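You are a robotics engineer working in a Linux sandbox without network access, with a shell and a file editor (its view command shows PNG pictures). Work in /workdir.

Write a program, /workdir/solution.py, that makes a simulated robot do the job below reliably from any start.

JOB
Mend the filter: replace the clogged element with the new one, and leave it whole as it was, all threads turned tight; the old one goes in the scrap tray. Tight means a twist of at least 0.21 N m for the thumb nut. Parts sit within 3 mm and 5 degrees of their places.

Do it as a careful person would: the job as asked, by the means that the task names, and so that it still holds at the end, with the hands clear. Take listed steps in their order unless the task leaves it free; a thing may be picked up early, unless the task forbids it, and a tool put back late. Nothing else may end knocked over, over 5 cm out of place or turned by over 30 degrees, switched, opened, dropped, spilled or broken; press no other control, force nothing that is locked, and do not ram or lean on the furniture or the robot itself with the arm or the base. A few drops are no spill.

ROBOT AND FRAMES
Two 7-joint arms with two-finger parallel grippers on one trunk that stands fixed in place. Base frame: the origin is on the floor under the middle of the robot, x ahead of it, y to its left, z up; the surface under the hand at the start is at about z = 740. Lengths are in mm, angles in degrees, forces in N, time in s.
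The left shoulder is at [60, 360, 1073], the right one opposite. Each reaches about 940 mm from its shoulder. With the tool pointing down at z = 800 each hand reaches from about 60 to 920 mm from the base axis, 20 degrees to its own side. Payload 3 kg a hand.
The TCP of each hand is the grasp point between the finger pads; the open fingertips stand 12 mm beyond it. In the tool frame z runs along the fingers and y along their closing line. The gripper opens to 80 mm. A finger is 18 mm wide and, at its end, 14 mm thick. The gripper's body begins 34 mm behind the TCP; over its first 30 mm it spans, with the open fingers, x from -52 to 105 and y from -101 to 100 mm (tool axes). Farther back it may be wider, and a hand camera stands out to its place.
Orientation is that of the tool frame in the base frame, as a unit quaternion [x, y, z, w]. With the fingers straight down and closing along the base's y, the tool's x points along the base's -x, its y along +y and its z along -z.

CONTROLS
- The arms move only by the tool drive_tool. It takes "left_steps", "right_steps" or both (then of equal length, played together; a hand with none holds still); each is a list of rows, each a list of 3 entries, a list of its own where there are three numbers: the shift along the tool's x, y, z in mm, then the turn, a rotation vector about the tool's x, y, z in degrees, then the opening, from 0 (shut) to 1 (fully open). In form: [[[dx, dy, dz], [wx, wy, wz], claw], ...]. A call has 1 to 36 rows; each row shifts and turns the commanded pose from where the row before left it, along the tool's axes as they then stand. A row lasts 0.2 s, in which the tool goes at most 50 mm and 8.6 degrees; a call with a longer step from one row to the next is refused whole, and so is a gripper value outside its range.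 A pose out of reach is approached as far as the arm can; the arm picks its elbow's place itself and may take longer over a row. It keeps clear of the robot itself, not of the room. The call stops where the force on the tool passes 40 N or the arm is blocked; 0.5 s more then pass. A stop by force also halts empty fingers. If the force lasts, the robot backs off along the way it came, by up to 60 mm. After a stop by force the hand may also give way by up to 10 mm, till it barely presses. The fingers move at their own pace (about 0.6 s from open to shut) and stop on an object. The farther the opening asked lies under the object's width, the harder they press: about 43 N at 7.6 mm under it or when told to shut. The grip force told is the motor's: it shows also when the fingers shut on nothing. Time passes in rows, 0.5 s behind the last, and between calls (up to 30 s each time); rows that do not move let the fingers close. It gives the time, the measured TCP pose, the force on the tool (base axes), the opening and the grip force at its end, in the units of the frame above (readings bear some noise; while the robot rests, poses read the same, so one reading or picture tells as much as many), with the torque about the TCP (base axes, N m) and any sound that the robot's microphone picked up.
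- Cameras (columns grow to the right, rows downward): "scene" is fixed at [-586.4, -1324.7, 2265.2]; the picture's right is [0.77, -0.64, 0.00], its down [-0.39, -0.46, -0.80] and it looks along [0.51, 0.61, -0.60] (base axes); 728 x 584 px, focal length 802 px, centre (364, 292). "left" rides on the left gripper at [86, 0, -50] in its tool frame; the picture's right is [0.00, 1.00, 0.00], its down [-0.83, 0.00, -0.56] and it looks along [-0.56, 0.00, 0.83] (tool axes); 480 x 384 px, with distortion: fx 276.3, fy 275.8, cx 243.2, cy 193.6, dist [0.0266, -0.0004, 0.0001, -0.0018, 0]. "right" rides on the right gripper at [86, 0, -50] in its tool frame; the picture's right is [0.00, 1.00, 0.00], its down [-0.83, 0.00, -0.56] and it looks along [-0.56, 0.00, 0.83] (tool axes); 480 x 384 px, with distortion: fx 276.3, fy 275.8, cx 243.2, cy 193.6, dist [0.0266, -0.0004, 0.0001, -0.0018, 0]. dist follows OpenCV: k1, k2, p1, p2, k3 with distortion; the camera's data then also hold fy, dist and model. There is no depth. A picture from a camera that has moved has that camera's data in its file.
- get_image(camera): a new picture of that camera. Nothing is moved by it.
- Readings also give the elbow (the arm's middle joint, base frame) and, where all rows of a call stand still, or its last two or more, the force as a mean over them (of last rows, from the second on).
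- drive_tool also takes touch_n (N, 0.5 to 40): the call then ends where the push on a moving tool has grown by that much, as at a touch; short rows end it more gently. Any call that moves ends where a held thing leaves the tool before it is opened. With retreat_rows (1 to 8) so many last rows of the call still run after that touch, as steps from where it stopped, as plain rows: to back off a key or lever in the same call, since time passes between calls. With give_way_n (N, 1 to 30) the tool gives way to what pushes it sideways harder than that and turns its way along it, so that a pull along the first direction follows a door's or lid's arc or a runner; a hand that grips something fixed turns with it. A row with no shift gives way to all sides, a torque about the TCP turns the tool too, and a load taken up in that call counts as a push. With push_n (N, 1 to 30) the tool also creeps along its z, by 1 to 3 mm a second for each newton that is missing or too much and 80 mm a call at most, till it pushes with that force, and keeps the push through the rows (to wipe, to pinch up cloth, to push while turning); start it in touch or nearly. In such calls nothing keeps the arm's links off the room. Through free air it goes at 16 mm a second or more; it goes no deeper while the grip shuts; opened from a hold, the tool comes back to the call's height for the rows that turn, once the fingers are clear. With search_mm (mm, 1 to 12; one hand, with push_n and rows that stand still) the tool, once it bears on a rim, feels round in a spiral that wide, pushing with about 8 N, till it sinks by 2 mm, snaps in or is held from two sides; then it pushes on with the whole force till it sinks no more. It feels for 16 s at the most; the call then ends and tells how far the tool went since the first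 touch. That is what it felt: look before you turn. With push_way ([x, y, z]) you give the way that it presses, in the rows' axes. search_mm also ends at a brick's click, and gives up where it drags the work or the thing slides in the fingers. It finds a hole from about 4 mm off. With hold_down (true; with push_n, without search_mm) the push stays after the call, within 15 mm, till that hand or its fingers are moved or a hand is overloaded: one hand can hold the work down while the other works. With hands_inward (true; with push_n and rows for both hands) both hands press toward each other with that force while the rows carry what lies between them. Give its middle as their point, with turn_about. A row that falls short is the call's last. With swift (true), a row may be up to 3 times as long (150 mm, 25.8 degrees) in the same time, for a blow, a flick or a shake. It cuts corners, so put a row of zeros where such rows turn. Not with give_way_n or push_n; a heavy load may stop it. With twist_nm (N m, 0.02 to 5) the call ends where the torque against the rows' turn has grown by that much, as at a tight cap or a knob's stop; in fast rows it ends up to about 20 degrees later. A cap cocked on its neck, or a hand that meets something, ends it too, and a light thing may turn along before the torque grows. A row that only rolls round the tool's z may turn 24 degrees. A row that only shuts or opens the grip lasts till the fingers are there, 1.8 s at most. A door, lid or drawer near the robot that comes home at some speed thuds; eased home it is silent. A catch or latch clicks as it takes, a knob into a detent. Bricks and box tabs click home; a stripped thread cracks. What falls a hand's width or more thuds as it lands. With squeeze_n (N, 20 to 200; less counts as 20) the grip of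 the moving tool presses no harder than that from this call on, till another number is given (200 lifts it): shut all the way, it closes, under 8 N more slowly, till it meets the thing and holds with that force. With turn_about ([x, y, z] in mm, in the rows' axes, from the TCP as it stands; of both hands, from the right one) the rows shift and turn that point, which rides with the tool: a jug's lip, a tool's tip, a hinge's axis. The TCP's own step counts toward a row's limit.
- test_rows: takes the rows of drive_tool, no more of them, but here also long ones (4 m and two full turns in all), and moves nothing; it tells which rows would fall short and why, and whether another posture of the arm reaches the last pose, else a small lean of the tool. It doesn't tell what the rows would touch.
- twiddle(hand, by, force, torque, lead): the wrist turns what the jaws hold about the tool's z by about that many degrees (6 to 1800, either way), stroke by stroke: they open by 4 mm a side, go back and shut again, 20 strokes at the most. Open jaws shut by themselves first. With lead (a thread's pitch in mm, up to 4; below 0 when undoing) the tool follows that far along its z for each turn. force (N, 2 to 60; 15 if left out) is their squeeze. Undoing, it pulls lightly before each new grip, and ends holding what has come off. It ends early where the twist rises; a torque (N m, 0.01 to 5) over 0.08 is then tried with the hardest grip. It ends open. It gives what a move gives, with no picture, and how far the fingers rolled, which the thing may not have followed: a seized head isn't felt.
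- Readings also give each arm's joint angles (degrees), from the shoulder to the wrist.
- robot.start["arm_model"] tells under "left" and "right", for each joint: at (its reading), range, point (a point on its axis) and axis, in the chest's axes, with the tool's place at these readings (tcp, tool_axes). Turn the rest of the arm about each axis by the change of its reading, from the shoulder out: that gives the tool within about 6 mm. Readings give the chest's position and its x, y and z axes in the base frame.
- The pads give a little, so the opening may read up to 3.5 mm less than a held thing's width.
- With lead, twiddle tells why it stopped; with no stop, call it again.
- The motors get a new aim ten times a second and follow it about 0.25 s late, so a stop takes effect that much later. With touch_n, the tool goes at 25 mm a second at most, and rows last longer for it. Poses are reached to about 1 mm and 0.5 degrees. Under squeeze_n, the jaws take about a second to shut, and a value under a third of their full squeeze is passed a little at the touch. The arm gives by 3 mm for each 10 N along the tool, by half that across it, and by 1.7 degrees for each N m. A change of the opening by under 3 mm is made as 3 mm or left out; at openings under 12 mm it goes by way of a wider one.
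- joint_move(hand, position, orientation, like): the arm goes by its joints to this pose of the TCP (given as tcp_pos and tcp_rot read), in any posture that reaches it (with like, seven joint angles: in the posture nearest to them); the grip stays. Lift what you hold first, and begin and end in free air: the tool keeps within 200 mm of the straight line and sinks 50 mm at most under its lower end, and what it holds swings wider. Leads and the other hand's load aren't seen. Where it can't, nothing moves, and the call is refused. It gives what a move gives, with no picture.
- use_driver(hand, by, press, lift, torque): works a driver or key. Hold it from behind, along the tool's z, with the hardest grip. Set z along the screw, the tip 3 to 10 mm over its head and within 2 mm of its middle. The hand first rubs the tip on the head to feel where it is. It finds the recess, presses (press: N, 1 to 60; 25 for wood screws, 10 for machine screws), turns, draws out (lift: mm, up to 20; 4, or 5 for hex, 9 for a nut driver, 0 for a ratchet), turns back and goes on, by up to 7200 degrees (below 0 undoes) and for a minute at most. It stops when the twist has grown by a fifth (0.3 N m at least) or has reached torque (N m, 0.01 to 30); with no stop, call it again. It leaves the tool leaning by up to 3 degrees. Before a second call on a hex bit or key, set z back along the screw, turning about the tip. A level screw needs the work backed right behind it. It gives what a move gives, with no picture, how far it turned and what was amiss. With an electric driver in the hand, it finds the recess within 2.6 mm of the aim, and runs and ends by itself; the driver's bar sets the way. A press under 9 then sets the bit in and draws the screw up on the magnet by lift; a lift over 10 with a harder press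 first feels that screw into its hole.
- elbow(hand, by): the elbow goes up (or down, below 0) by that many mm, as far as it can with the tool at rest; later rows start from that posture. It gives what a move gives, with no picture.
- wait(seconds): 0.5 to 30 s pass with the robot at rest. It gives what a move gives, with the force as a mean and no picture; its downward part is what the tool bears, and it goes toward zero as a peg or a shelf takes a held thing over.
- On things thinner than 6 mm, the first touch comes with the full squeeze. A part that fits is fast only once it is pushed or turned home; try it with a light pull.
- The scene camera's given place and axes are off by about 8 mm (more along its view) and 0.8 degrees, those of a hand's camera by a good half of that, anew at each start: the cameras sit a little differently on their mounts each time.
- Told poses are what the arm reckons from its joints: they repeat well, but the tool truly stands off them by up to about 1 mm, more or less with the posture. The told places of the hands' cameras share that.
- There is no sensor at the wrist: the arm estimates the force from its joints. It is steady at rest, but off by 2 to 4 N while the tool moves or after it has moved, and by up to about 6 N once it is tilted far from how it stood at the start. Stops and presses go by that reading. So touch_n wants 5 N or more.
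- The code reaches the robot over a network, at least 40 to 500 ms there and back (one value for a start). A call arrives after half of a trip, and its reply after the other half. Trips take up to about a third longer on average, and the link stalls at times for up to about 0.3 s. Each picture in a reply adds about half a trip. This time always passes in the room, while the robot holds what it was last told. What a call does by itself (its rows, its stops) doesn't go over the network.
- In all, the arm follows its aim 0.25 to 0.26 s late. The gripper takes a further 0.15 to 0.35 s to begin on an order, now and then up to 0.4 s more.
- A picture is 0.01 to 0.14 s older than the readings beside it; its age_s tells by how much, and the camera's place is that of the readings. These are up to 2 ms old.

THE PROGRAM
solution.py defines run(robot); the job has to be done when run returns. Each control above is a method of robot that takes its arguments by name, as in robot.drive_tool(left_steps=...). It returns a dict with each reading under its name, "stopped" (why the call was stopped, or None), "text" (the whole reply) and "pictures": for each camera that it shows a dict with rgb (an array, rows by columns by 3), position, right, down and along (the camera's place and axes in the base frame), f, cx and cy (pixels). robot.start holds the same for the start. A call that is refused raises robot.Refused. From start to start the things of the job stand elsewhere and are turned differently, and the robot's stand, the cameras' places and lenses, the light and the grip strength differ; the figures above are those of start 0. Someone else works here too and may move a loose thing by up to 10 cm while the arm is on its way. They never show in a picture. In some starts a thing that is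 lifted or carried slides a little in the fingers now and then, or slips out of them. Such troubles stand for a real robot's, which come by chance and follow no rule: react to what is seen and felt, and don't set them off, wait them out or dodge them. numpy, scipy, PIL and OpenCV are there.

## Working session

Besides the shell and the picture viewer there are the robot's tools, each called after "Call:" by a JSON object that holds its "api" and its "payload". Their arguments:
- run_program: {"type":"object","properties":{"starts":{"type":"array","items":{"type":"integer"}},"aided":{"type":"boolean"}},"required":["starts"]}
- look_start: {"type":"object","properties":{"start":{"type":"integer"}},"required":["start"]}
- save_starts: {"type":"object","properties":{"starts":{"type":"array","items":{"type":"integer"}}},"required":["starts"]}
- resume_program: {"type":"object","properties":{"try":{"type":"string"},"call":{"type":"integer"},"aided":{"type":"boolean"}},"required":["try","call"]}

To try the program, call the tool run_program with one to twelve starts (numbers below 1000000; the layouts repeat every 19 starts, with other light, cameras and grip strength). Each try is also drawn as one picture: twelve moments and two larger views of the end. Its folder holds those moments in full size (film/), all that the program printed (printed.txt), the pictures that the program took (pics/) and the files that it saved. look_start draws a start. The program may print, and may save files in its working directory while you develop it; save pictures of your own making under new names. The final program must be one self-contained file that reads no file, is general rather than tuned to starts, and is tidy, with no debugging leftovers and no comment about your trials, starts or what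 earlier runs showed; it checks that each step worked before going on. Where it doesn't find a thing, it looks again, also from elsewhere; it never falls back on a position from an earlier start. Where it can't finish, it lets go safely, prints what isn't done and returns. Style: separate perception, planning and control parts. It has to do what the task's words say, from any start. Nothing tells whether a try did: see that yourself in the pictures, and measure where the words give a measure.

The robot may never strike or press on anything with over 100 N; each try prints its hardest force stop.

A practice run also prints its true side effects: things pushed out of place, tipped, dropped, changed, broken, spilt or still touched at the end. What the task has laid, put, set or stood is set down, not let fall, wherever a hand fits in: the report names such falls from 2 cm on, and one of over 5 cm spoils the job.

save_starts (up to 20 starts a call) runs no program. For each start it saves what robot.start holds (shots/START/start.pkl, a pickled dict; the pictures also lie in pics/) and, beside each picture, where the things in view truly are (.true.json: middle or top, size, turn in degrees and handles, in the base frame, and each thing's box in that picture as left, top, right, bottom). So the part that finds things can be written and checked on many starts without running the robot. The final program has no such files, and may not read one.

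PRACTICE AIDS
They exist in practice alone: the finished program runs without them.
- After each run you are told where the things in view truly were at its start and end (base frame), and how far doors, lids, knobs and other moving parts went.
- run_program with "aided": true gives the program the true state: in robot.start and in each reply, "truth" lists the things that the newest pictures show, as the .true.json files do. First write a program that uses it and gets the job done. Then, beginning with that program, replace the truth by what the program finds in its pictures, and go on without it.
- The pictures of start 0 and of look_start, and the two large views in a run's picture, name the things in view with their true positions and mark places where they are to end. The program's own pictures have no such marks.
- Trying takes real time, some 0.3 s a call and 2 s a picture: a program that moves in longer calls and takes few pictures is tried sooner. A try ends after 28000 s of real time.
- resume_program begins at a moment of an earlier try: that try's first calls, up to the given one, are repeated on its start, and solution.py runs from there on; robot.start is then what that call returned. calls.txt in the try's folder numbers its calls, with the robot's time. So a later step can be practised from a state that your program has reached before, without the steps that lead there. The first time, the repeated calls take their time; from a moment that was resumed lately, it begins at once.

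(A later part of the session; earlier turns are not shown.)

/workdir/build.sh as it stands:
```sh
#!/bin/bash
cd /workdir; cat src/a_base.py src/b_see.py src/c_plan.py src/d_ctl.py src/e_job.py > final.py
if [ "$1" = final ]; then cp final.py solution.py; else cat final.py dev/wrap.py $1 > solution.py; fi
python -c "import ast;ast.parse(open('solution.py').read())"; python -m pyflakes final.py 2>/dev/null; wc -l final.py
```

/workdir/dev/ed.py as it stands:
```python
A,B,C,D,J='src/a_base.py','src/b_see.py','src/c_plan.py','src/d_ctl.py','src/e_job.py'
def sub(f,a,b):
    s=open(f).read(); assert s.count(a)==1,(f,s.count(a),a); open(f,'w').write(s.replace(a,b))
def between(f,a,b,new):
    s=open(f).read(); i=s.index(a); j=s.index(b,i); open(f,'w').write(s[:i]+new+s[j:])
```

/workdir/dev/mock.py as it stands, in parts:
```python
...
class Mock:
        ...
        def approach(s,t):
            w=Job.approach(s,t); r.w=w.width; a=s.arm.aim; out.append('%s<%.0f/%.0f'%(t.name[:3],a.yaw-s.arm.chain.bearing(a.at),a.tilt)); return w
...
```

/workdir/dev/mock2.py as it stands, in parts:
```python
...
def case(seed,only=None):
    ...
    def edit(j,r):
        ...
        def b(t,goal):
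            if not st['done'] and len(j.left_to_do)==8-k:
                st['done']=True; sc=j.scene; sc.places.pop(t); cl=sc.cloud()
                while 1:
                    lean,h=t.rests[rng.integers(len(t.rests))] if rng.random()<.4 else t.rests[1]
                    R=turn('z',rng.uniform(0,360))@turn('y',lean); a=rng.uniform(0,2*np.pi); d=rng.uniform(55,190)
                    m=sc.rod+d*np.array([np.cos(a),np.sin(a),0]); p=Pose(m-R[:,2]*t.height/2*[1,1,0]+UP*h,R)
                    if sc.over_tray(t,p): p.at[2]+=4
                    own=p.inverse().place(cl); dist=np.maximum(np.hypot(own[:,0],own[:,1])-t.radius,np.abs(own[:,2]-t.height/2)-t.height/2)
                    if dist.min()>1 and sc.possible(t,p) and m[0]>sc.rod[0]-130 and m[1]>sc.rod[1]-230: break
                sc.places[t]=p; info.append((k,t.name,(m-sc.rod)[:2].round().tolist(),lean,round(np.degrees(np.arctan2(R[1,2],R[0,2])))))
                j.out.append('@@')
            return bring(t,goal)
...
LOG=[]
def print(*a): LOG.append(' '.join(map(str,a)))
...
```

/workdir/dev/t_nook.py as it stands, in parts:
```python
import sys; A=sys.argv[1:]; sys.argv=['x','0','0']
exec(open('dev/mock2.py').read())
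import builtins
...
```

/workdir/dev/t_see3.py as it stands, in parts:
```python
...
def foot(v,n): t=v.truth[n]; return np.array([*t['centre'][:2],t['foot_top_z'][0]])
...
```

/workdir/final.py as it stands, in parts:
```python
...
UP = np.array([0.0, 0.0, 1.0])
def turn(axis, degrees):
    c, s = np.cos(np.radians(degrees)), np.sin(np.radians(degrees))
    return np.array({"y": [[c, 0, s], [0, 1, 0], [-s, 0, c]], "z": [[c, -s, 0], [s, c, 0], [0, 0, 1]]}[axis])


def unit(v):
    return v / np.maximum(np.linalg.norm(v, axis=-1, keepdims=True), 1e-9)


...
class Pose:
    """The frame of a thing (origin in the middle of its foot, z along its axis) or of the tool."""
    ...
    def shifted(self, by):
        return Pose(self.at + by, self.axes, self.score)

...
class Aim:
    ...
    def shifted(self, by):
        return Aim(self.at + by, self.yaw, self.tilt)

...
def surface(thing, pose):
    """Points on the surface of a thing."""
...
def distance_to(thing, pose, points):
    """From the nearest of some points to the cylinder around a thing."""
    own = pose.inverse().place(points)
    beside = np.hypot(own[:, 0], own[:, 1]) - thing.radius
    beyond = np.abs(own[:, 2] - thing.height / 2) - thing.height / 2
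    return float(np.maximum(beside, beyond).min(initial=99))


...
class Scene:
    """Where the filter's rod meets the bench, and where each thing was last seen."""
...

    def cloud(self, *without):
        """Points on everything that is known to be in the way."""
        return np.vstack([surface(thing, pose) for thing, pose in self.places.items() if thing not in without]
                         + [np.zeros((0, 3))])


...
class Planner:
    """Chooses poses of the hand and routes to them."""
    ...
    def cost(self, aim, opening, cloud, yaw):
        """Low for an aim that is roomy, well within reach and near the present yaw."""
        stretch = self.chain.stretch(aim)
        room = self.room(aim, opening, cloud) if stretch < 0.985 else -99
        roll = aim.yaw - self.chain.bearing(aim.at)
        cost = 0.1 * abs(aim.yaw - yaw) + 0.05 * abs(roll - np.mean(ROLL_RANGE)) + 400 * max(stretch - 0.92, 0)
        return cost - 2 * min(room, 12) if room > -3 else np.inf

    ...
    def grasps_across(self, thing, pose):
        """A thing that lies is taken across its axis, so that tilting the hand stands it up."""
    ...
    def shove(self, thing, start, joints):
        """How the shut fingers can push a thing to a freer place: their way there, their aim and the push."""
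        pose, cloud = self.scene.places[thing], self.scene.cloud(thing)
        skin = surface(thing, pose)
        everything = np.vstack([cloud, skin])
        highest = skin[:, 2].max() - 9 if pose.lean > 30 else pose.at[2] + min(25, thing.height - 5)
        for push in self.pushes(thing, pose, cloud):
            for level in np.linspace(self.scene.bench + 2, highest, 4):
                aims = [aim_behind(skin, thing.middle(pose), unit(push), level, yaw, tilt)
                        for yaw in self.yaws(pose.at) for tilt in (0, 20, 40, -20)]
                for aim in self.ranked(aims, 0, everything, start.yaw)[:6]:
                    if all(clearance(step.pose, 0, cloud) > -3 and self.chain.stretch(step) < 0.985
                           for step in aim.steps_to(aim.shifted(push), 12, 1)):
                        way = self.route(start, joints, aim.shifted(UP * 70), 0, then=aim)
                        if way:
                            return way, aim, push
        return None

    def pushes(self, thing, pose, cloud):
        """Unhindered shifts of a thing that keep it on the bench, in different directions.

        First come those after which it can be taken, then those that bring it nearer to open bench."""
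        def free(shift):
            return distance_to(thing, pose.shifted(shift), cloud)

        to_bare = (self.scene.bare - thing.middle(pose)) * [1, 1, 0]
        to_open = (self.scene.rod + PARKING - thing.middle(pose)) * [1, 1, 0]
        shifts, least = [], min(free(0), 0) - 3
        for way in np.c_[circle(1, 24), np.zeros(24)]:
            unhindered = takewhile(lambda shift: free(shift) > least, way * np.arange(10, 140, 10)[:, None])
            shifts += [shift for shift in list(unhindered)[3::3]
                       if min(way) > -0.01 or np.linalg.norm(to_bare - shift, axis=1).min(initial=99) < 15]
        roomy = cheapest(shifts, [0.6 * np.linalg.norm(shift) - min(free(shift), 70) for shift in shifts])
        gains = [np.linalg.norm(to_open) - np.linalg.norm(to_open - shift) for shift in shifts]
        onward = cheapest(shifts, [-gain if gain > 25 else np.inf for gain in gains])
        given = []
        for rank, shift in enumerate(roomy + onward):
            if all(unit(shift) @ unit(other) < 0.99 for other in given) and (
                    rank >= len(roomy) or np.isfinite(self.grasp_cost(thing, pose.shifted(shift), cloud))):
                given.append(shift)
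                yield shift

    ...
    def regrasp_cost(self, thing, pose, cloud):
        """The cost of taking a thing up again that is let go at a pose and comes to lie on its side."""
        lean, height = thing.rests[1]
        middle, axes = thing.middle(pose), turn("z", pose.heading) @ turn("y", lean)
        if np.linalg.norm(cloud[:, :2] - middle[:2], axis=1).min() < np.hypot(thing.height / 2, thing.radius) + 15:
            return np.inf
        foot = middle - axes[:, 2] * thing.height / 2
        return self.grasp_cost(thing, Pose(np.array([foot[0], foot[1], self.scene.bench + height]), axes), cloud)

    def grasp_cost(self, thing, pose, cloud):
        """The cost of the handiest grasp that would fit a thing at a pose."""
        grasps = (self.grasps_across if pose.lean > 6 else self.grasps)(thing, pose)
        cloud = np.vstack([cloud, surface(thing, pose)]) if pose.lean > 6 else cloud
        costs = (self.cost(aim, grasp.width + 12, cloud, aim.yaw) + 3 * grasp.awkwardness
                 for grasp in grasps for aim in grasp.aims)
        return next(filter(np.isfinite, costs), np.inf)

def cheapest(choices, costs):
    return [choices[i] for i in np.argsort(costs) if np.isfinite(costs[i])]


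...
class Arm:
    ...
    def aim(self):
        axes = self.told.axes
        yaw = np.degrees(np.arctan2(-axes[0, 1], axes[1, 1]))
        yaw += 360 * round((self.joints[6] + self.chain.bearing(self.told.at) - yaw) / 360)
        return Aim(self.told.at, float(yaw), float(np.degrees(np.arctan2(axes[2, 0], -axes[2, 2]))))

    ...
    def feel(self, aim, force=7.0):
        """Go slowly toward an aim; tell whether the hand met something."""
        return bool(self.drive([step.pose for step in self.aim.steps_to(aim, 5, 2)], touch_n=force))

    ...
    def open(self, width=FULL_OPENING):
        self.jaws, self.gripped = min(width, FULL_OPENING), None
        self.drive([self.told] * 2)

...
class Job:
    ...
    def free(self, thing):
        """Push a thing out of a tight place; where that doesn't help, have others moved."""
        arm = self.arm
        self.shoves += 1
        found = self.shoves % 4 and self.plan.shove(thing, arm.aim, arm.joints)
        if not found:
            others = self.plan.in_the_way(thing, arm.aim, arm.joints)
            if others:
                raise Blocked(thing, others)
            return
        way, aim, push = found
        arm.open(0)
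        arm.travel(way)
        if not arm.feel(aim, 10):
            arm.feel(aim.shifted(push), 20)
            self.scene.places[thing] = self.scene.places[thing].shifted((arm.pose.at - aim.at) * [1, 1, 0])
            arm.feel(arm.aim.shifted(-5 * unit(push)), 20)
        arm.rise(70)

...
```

```bash
cd /workdir && python -c "
from PIL import Image
import glob
fs=[f for f in sorted(glob.glob('runs/025_start24/pics/*_left.png')) if 133<=int(f.split('/')[-1][:3])<=172]
print(fs)
W=Image.new('RGB',(480*4,384*((len(fs)+3)//4)))
for i,f in enumerate(fs): W.paste(Image.open(f),(480*(i%4),384*(i//4)))
W.save('/tmp/m.png')"
```

```text
['runs/025_start24/pics/134_left.png', 'runs/025_start24/pics/141_left.png', 'runs/025_start24/pics/143_left.png', 'runs/025_start24/pics/152_left.png', 'runs/025_start24/pics/155_left.png', 'runs/025_start24/pics/157_left.png', 'runs/025_start24/pics/159_left.png', 'runs/025_start24/pics/170_left.png']
```

View /tmp/m.png

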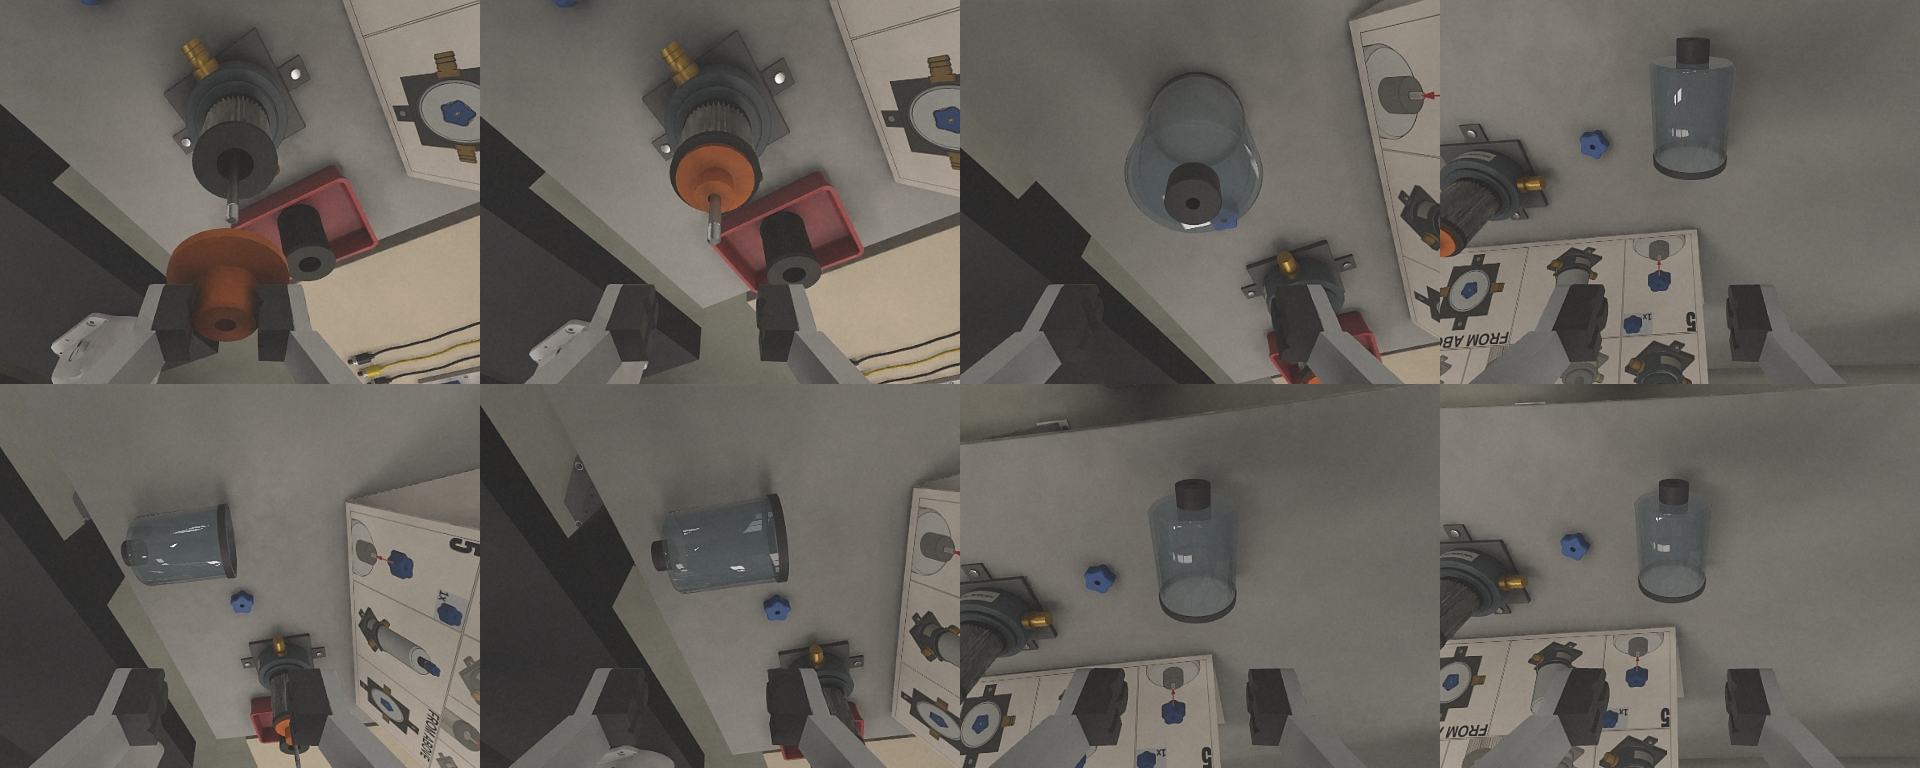

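```bash
cd /workdir && python -c "
from PIL import Image
import glob
fs=[f for f in sorted(glob.glob('runs/025_start24/pics/*_left.png')) if 171<=int(f.split('/')[-1][:3])<=212]
fs=fs[:12]
print(fs)
W=Image.new('RGB',(480*4,384*((len(fs)+3)//4)))
for i,f in enumerate(fs): W.paste(Image.open(f),(480*(i%4),384*(i//4)))
W.save('/tmp/m.png')"; sed -n 140,185p runs/025_start24/calls.txt | cut -c1-120
```

```text
['runs/025_start24/pics/173_left.png', 'runs/025_start24/pics/175_left.png', 'runs/025_start24/pics/177_left.png', 'runs/025_start24/pics/188_left.png', 'runs/025_start24/pics/190_left.png', 'runs/025_start24/pics/193_left.png', 'runs/025_start24/pics/195_left.png', 'runs/025_start24/pics/197_left.png', 'runs/025_start24/pics/199_left.png', 'runs/025_start24/pics/201_left.png', 'runs/025_start24/pics/203_left.png', 'runs/025_start24/pics/206_left.png']
140 424.6 s drive_tool
141 428.7 s drive_tool
142 432.3 s drive_tool
143 434.6 s drive_tool
144 435.7 s drive_tool
145 436.9 s drive_tool
146 438.4 s drive_tool
147 440.7 s drive_tool
148 444.8 s drive_tool
149 444.9 s get_image
150 448.4 s drive_tool
151 448.5 s get_image
152 454.5 s drive_tool
153 454.6 s get_image
154 458.1 s drive_tool
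155 458.2 s get_image
156 469.2 s drive_tool
157 473.5 s drive_tool
158 477.1 s drive_tool
159 479.4 s drive_tool
160 480.3 s drive_tool
161 481.5 s drive_tool
162 483.2 s drive_tool
163 485.5 s drive_tool
164 490.1 s drive_tool
165 490.2 s get_image
166 493.6 s drive_tool
167 493.8 s get_image
168 500.3 s drive_tool
169 500.5 s get_image
170 503.9 s drive_tool
171 504.1 s get_image
172 510.4 s drive_tool
173 510.5 s get_image
174 513.5 s drive_tool
175 513.7 s get_image
176 518.2 s drive_tool
177 518.4 s get_image
178 521.8 s drive_tool
179 522.0 s get_image
180 535.7 s drive_tool
181 535.9 s get_image
182 539.3 s drive_tool
183 539.4 s get_image
184 550.6 s drive_tool
185 550.7 s get_image
```

View /tmp/m.png

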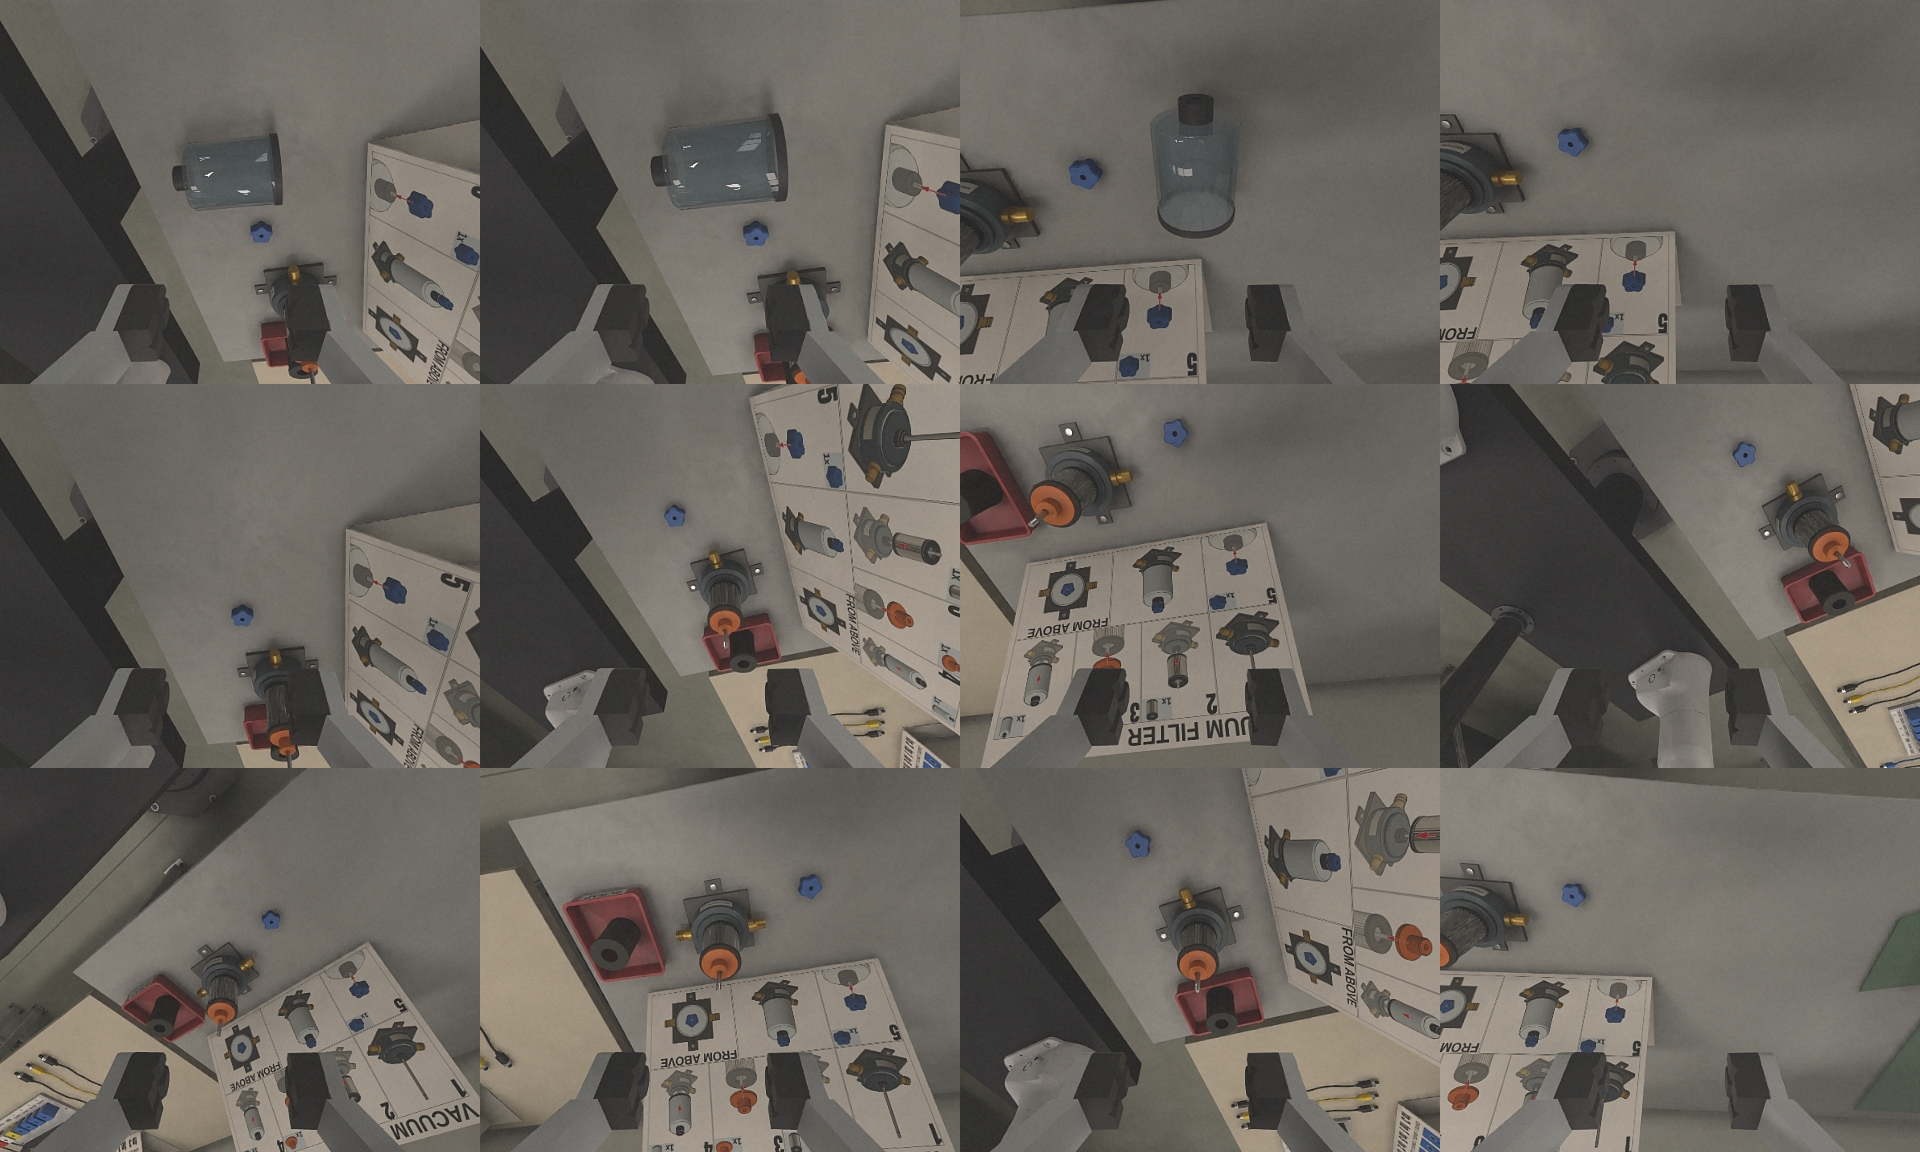

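```bash
cd /workdir && cp -r src src_025 && cat > /tmp/e.py <<'EOF'
exec(open('dev/ed.py').read())
sub(C,'''    def cloud(self, *without):
''','''    def with_shift(self, thing, by):
        return Scene(self.rod, {**self.places, thing: self.places[thing].shifted(by)}, self.bare)

    def cloud(self, *without):
''')
sub(C,"for push in self.pushes(thing, pose, cloud):","for push in self.pushes(thing, cloud, start, joints):")
sub(C,"def pushes(self, thing, pose, cloud):","def pushes(self, thing, cloud, start, joints):")
sub(C,'''            return distance_to(thing, pose.shifted(shift), cloud)

''','''            return distance_to(thing, pose.shifted(shift), cloud)

        def frees(shift):
            return Planner(self.chain, self.scene.with_shift(thing, shift)).approach(thing, start, joints)

        pose = self.scene.places[thing]
''')
sub(C,'''            if all(unit(shift) @ unit(other) < 0.99 for other in given) and (
                    rank >= len(roomy) or np.isfinite(self.grasp_cost(thing, pose.shifted(shift), cloud))):
''','''            if all(unit(shift) @ unit(other) < 0.99 for other in given) and (rank >= len(roomy) or frees(shift)):
''')
sub(J,"arm.feel(arm.aim.shifted(-5 * unit(push)), 20)","arm.feel(aim, 20)")
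EOF
python /tmp/e.py && ./build.sh && cat dev/mock.py | head -90; grep -n "grasp_cost" src/*.py
```

```text
1617 final.py
import pickle,json,sys,time,glob
exec(open('final.py').read())
np.set_printoptions(precision=0,suppress=True,linewidth=200)
class Mock:
    class Refused(Exception): pass
    def __init__(s,n):
        s.start=pickle.load(open(f'shots/{n}/start.pkl','rb')); s.st={k:v for k,v in s.start.items() if k!='pictures'}; s.job=None; s.rows=0; s.minroom=99; s.carry=0
        s.T=pickle.load(open('dev/layouts.pkl','rb'))[n]
        s.ch={k:Chain(s.start['arm_model'][k],Pose(np.array(s.start['chest position']))) for k in('left','right')}
    def drive_tool(s,left_steps=None,right_steps=None,**o):
        k='left' if left_steps else 'right'; rows=left_steps or right_steps; st=s.st=dict(s.st); st['stopped']=None
        p=Pose(np.array(st[k+'_tcp_pos']),Rotation.from_quat(st[k+'_tcp_rot']).as_matrix()); q=np.array(st[k+'_joint angles']); ch=s.ch[k]
        for d,w,c in rows:
            assert np.linalg.norm(d)<=50 and np.linalg.norm(w)<=8.6,(d,w)
            p0=p; p=p@Pose(np.array(d),Rotation.from_rotvec(np.radians(w)).as_matrix()); s.rows+=1; j=s.job
            if j and j.load: s.carry+=1
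            for _ in range(3):
                tool,points,axes=ch.forward(q); miss=np.r_[(p.at-tool.at)/300,Rotation.from_matrix(p.axes@tool.axes.T).as_rotvec()]
                J=np.vstack([np.cross(axes,tool.at-points).T/300,axes.T]); q=q+np.degrees(J.T@np.linalg.solve(J@J.T+1e-4*np.eye(6),miss))
            s.minroom=min(s.minroom,ch.room(q).min())
            if 'touch_n' in o and j.load:
                th,h=j.load; P=p@h; z=surface(th,P)[:,2].min()-750
                fl=(166 if th is NUT else th.seat) if gap_xy(P.at,j.scene.rod)<10 else 4 if gap_xy(P.at,j.scene.places[TRAY].at)<50 else 0
                if z<fl: p.at=p.at+UP*(fl-z); st['stopped']='touch'; break
                if p.at[2]>p0.at[2]+1 and th is NUT: p=p0; st['stopped']='touch'; break
        st[k+'_tcp_pos']=p.at; st[k+'_tcp_rot']=Rotation.from_matrix(p.axes).as_quat(); st[k+'_joint angles']=q
        st[k+'_opening']=max(c*80,s.w if c==0 else 0)
        if o.get('twist_nm')==0.45: st['stopped']='torque'
        return st
    def joint_move(s,hand,position,orientation,like):
        q=np.array(like); q[1]=10; p=Pose(np.array(position),Rotation.from_quat(orientation).as_matrix()); ch=s.ch['left']; s.jm=getattr(s,'jm',0)+1
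        for _ in range(30):
            tool,points,axes=ch.forward(q); miss=np.r_[(p.at-tool.at)/300,Rotation.from_matrix(p.axes@tool.axes.T).as_rotvec()]
            J=np.vstack([np.cross(axes,tool.at-points).T/300,axes.T]); q=q+np.degrees(J.T@np.linalg.solve(J@J.T+1e-3*np.eye(6),miss))*0.5
        s.st=dict(s.st); s.st['left_joint angles']=q; return s.st
    def twiddle(s,by,**o):
        st=s.st=dict(s.st); st["stopped"]="twist" if by>0 else "come off"; st['left_grasp_force']=30*(by<0); st['left_opening']=30 if by<0 else 48
        st['left_tcp_pos']=st['left_tcp_pos']+UP*(-6*np.sign(by))
        if by>0: s.job.scene.places[NUT].at[2]=910
        return st
def bare_bench(v,spots,r): return np.ones(len(spots),bool)
def pose_in_hand(t,h,v): return h
def mock(n,edit=None,verbose=False):
    r=Mock(n); T=r.T; out=[]
    class J(Job):
        def look(s): return None
        def find_filter(s):
            s.go([Aim(np.array([450,-40,1190.]),0,12)]); F=[t['centre'] for k,t in T.items() if k in('thumb nut','filter cover')]
            F=F[0] if F else np.array(T['scrap tray']['centre'])+[10,160,0]
            nut=np.array([*F[:2],910.]); ok=''
            for roll,tilt,it in SIGHTINGS: ok+='x' if s.go([aim_to_see(nut+UP*16,it,s.arm.chain.bearing(nut)+roll,tilt)]) else '-'
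            out.append(ok); s.scene.rod=nut-UP*160; s.scene.places={t:Pose(s.scene.rod+UP*t.seat) for t in (NUT,COVER,RETAINER,OLD,ROD,FILTER_BASE)}
        def find_the_rest(s):
            out.append(str(len(s.look_at(s.scene.rod+[0,170,0],430,[30])))); P=s.scene.places; P[TRAY]=Pose(s.scene.rod+[-10,-160,0]); L=T['leaflet']; R=turn('z',L['yaw']+90)
            P[LEAFLET]=Pose(np.array(L['centre'])-29.5*R[:,0],R@turn('y',-63)); P[NEW]=Pose(np.array([*T['new element']['centre'][:2],750.]))
            g=grid(s.scene.rod+[0,120,0],(220,420,0),20); d=g-s.scene.rod; cl=s.scene.cloud()
            s.scene.bare=g[(d[:,0]>-90)&(d[:,1]>-200)&(np.linalg.norm(g[:,None,:2]-cl[:,:2],axis=-1).min(axis=1)>35)]
        def see_again(s,t,p): s.scene.places[t]=p; return p
        def has_moved(s,*a): return False
        def straighten(s): Job.straighten(s)
        def search(s,t): s.scene.places[t]=s.dropped(t)
        def approach(s,t):
            w=Job.approach(s,t); r.w=w.width; a=s.arm.aim; out.append('%s<%.0f/%.0f'%(t.name[:3],a.yaw-s.arm.chain.bearing(a.at),a.tilt)); return w
        def let_go(s,rise):
            a=s.arm.aim; p=s.last=Job.let_go(s,rise); out.append('>%.0f,%.0f@%.0f/%.0f%s'%(*(p.at-s.scene.rod)[:2],a.yaw-s.arm.chain.bearing(a.at),a.tilt,' L%.0f'%p.lean if p.lean>1 else '')); return p
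    globals()['resting_poses']=lambda *a,**k:[]
    j=r.job=J(r); j.out=out; r.w=0; t=time.time()
    if edit: edit(j,r)
    try: j.mend(); res='ok'
    except (Stuck,Setback) as e: res='FAIL '+str(e)
    print(n,res,j.scene.rod[:2],'rows',r.rows,r.carry,'room %.0f'%r.minroom,'jm',getattr(r,'jm',0),'%.0fs'%(time.time()-t),' '.join(out))
if __name__=='__main__':
    for n in map(int,sys.argv[1:]):
        try: mock(n)
        except AttributeError as e: print(n,'ERR',e)
src/c_plan.py:447:                    choices = cheapest(choices, [cost + self.regrasp_cost(thing, aim.pose @ held, cloud)
src/c_plan.py:451:    def regrasp_cost(self, thing, pose, cloud):
src/c_plan.py:458:        return self.grasp_cost(thing, Pose(np.array([foot[0], foot[1], self.scene.bench + height]), axes), cloud)
src/c_plan.py:460:    def grasp_cost(self, thing, pose, cloud):
```

```bash
cd /workdir && cat > /tmp/e.py <<'EOF'
exec(open('dev/ed.py').read())
s=open(C).read()
a=s.index("        foot = middle - axes[:, 2] * thing.height / 2\n"); b=s.index("def cheapest(")
s=s[:a]+'''        foot = middle - axes[:, 2] * thing.height / 2
        lying = Pose(np.array([foot[0], foot[1], self.scene.bench + height]), axes)
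        cloud = np.vstack([cloud, surface(thing, lying)])
        costs = (self.cost(aim, grasp.width + 12, cloud, aim.yaw) + 3 * grasp.awkwardness
                 for grasp in self.grasps_across(thing, lying) for aim in grasp.aims)
        return next(filter(np.isfinite, costs), np.inf)


'''+s[b:]
open(C,'w').write(s)
EOF
python /tmp/e.py && ./build.sh && cat > /tmp/t24.py <<'EOF'
import sys; sys.argv=['x','0','0']
src=open('dev/mock2.py').read()
src=src.replace("sc.places[t]=p; info","R=turn('z',174)@turn('y',91); m=sc.rod+[-85,260,0]; p=Pose(m-R[:,2]*t.height/2*[1,1,0]+UP*40.5,R); lean=91\n                sc.places[t]=p; info")
exec(src)
import time; t=time.time()
ARG=['0','0','300']
case(5,[6]); builtins.print(time.time()-t, LOG[-1])
EOF
python /tmp/t24.py; (timeout 550 python dev/mock2.py 0 40 > /tmp/m2a.txt &  timeout 550 python dev/mock2.py 40 80 > /tmp/m2b.txt; wait); cat /tmp/m2a.txt /tmp/m2b.txt | grep -v "OK.*shoves 0" | cut -c1-220; cat /tmp/m2a.txt /tmp/m2b.txt | wc -l
```

```text
1613 final.py
5 OK (6, 'cover', [-85.0, 260.0], 91, 174) carries 9 76s | [] shoves 2 
76.1524441242218 5 ok [ 460. -100.] rows 801 291 room 10 jm 1 76s xxxxxxxxx 1 thu<39/0 >-60,120@25/0 cov<25/0 >-20,220@11/0 ret<25/0 >20,340@-59/0 clo<-45/45 >-10,-160@-101/45 new<-101/45 >-0,0@-115/45 ret<-129/-0 >0,0@-87/0 @@ SH[-45.0, 260.0] SH[-17.0, 288.0] cov<-159/45 >-20,220@-157/-46 cov<-157/-0 >-0,0@-143/0 thu<-157/0 >-0,-0@-170/0 thu<-171/-0
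Still running in the background as job /tmp/bash_jobs.1000/8afa4b9946e3 (pid 6956).
```

```bash
cd /workdir; cat /tmp/m2a.txt /tmp/m2b.txt | cut -c1-170; cat dev/drop.py
```

```text
0 OK (6, 'cover', [94.0, 36.0], 91, -44) carries 9 12s | [] shoves 2 
1 OK (3, 'clogged element', [92.0, -31.0], 90, 52) carries 8 12s | [] shoves 2 
2 OK (6, 'cover', [-123.0, -62.0], 91, -90) carries 9 4s | [] shoves 0 
3 OK (6, 'cover', [-122.0, 57.0], 0, 0) carries 8 4s | [] shoves 0 
4 OK (5, 'retainer', [79.0, 154.0], 180, -71) carries 11 22s | [] shoves 0  
5 OK (5, 'retainer', [11.0, 113.0], 126, -125) carries 10 7s | [] shoves 0 
6 OK (3, 'clogged element', [187.0, 10.0], 90, -54) carries 8 4s | [] shoves 0 
7 OK (7, 'thumb nut', [15.0, 94.0], 90, -81) carries 10 7s | [] shoves 0 
8 OK (5, 'retainer', [-5.0, 135.0], 180, 152) carries 10 6s | [] shoves 0 
9 OK (3, 'clogged element', [-130.0, -8.0], 90, -136) carries 8 4s | [] shoves 0 
10 OK (6, 'cover', [25.0, 168.0], 91, -34) carries 9 5s | [] shoves 0 
11 OK (1, 'cover', [-82.0, 107.0], 0, 0) carries 7 10s | [] shoves 0 
12 OK (4, 'new element', [10.0, 175.0], 90, -14) carries 9 4s | [] shoves 0 
13 FAIL (7, 'thumb nut', [26.0, -61.0], 90, 103) carries 7 36s | [] shoves 6 13 FAIL unreachable [760.  50.] rows 547 233 room 23 jm 2 36 
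14 OK (1, 'cover', [131.0, 55.0], 91, -91) carries 8 8s | [] shoves 1 
15 OK (7, 'thumb nut', [127.0, 37.0], 90, 124) carries 10 14s | [] shoves 0 
16 OK (4, 'new element', [-80.0, 113.0], 90, 34) carries 9 6s | [] shoves 0 
17 OK (5, 'retainer', [-125.0, -57.0], 126, 13) carries 10 7s | [] shoves 0 
18 OK (7, 'thumb nut', [161.0, 92.0], 90, 101) carries 9 9s | [] shoves 0 
19 OK (4, 'new element', [90.0, 36.0], 90, 99) carries 9 5s | [] shoves 0 
20 OK (7, 'thumb nut', [-109.0, -16.0], 90, 44) carries 9 6s | [] shoves 0 
21 OK (2, 'retainer', [119.0, 74.0], 126, -104) carries 9 71s | [] shoves 1 
22 OK (6, 'cover', [-124.0, -54.0], 91, -73) carries 9 5s | [] shoves 0 
40 OK (4, 'new element', [109.0, 89.0], 90, 40) carries 9 5s | [] shoves 0 
41 OK (5, 'retainer', [-81.0, -60.0], 180, -176) carries 10 8s | [] shoves 0 
42 OK (0, 'thumb nut', [127.0, -63.0], 90, 133) carries 8 26s | [] shoves 1 
43 OK (4, 'new element', [-102.0, 56.0], 90, 95) carries 9 6s | [] shoves 0 
44 OK (5, 'retainer', [161.0, 20.0], 126, -102) carries 10 8s | [] shoves 0 
45 OK (7, 'thumb nut', [-91.0, -62.0], 90, -73) carries 10 7s | [] shoves 0 
46 OK (4, 'new element', [-2.0, 169.0], 90, 117) carries 9 7s | [] shoves 0 
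47 OK (0, 'thumb nut', [78.0, -97.0], 90, 72) carries 9 6s | [] shoves 0 
48 OK (1, 'cover', [42.0, 97.0], 0, 0) carries 7 4s | [] shoves 0 
49 OK (0, 'thumb nut', [-102.0, -101.0], 90, 141) carries 8 5s | [] shoves 0 
50 OK (6, 'cover', [-92.0, 51.0], 0, 0) carries 8 3s | [] shoves 0 
51 OK (3, 'clogged element', [89.0, 128.0], 90, -75) carries 9 17s | [' element: blocked by the cover'] shoves 1 
52 OK (7, 'thumb nut', [129.0, 5.0], 90, -173) carries 13 220s | ['humb nut: blocked by the cover'] shoves 0  
53 OK (6, 'cover', [-43.0, 129.0], 91, 105) carries 9 5s | [] shoves 0 
54 OK (2, 'retainer', [109.0, 69.0], 0, 0) carries 7 4s | [] shoves 0 
55 OK (7, 'thumb nut', [15.0, 121.0], 90, 79) carries 10 7s | [] shoves 0 
56 FAIL (2, 'retainer', [-76.0, -48.0], 126, 129) carries 26 140s | [] shoves 0 18 FAIL the retainer couldn't be put on the bench [410. -50. 
57 OK (0, 'thumb nut', [-58.0, 91.0], 90, -57) carries 9 7s | [] shoves 0 

# ================= practice: let go of parts in mid-carry
_DROP = dict(p={NUT: .35, COVER: .8, RETAINER: .45, OLD: .6, NEW: .8}, done=set(), at=None, rows=0)
_drive = Arm.drive
def _d(self, poses, **options):
    j = _J.get('job')
    if not _J.get('truth') or not j or not j.load or options or not self.gripped or self.side != 'left': return _drive(self, poses, **options)
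    if 'rng' not in _DROP: _DROP['rng'] = np.random.default_rng(int(abs(j.scene.rod[0] * 1e4 + j.scene.rod[1] * 1e6)))
    rng = _DROP['rng']; key = j.left_to_do[0]
    if key not in _DROP['done'] and key[1] != ASIDE and len(poses) > 5 and gap_xy(poses[-1].at, self.told.at) > 20:
        _DROP['done'].add(key)
        if rng.random() < _DROP['p'][key[0]]:
            k = int(rng.integers(1, len(poses) - 1))
            _drive(self, poses[:k]) if False else None
            rows, told = [], self.told
            for i, pose in enumerate(poses[:k + 4]):
                step, told = told.inverse() @ pose, pose
                rows.append([step.at.tolist(), np.degrees(Rotation.from_matrix(step.axes).as_rotvec()).tolist(), 0.0 if i < k else (self.gripped + 8) / 80])
            _log('DROP', key[0].name, 'row', k, 'of', len(poses), poses[min(k + 1, len(poses) - 1)].at - j.scene.rod)
            self.call('drive_tool', left_steps=rows); self.told = self.pose; self.gripped = None
            raise Setback('it slipped out of the fingers (practice)')
    return _drive(self, poses, **options)
Arm.drive = _d
_insp = Job.inspect
def _i(self, thing, near, rolls):
    ok = _insp(self, thing, near, rolls)
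    if ok: p = self.scene.places[thing]; _log('FOUND', thing.name, (thing.middle(p) - self.scene.rod).round(), 'lean %.0f head %.0f' % (p.lean, p.heading), '%.2f' % p.score, _tr(thing, p))
    return ok
Job.inspect = _i
```

```bash
cd /workdir; (timeout 500 python dev/mock2.py 56 57 1500 > /tmp/m2a.txt &  timeout 500 python -c "
import sys,faulthandler; faulthandler.dump_traceback_later(60,repeat=True)
sys.argv=['x','23','24','600']; exec(open('dev/mock2.py').read())" > /tmp/m2b.txt 2>/tmp/m2e.txt; wait); cat /tmp/m2a.txt /tmp/m2b.txt; grep -v "^  File \"/" /tmp/m2e.txt | awk '{print $NF}' | tr '\n' ' '
```

```text
56 FAIL (2, 'retainer', [-76.0, -48.0], 126, 129) carries 26 135s | [] shoves 0 18 FAIL the retainer couldn't be put on the bench [410. -50.  ret<95/0 >-33,444@25/44 L131 ret<25/15 >-33,444@25/15 L126 ret<25/15 >-33,444@25/15 L126 ret<25/15 >-33,444@25/15 L126 ret<25/15 >-33,444@25/15 L126 ret<25/15 >-33,444@25/15 L126 ret<25/15 >-33,444@25/15 L126 ret<25/15 >-33,444@25/15 L126 ret<25/15 >-33,444@25/15 L126 ret<25/15 >-33,444@25/15 L126 ret<25/15 >-33,444@25/15 L126 ret<25/15 >-33,444@25/15 L126 ret<25/15 >-33,444@25/15 L126 ret<25/15 >-33,444@25/15 L126 ret<25/15 >-33,444@25/15 L126 ret<25/15 >-33,444@25/15 L126 ret<25/15 >-33,444@25/15 L126 ret<25/15 >-33,444@25/15 L126 ret<25/15 >-33,444@25/15 L126 ret<25/15 >-33,444@25/15 L126 ret<25/15 >-33,444@25/15 L126 ret<25/15 >-33,444@25/15 L126 ret<25/15 >-33,444@25/15 L126 ret<25/15 >-33,444@25/15 L126
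(0:01:00)! first): frame> (0:01:00)! first): box_distance gaps clearance room cost ranked approach frees pushes shove in_the_way free approach approach pick bring b mend mock case <module> <module> (0:01:00)! first): place gaps <genexpr> route approach frees pushes shove in_the_way free approach approach pick bring b mend mock case <module> <module> (0:01:00)! first): place gaps <genexpr> route approach frees pushes shove in_the_way free approach approach pick bring b mend mock case <module> <module> (0:01:00)! first): box_distance gaps clearance room cost ranked shove in_the_way free approach approach pick bring b mend mock case <module> <module> (0:01:00)! first): forearm_clear route approach frees pushes shove in_the_way free approach approach pick bring b mend mock case <module> <module> (0:01:00)! first): gaps clearance room cost ranked shove in_the_way free approach approach pick bring b mend mock case <module> <module> (0:01:00)! first): box_distance gaps clearance room cost ranked approach frees pushes shove in_the_way free approach approach pick bring b mend mock case <module> <module> 
```

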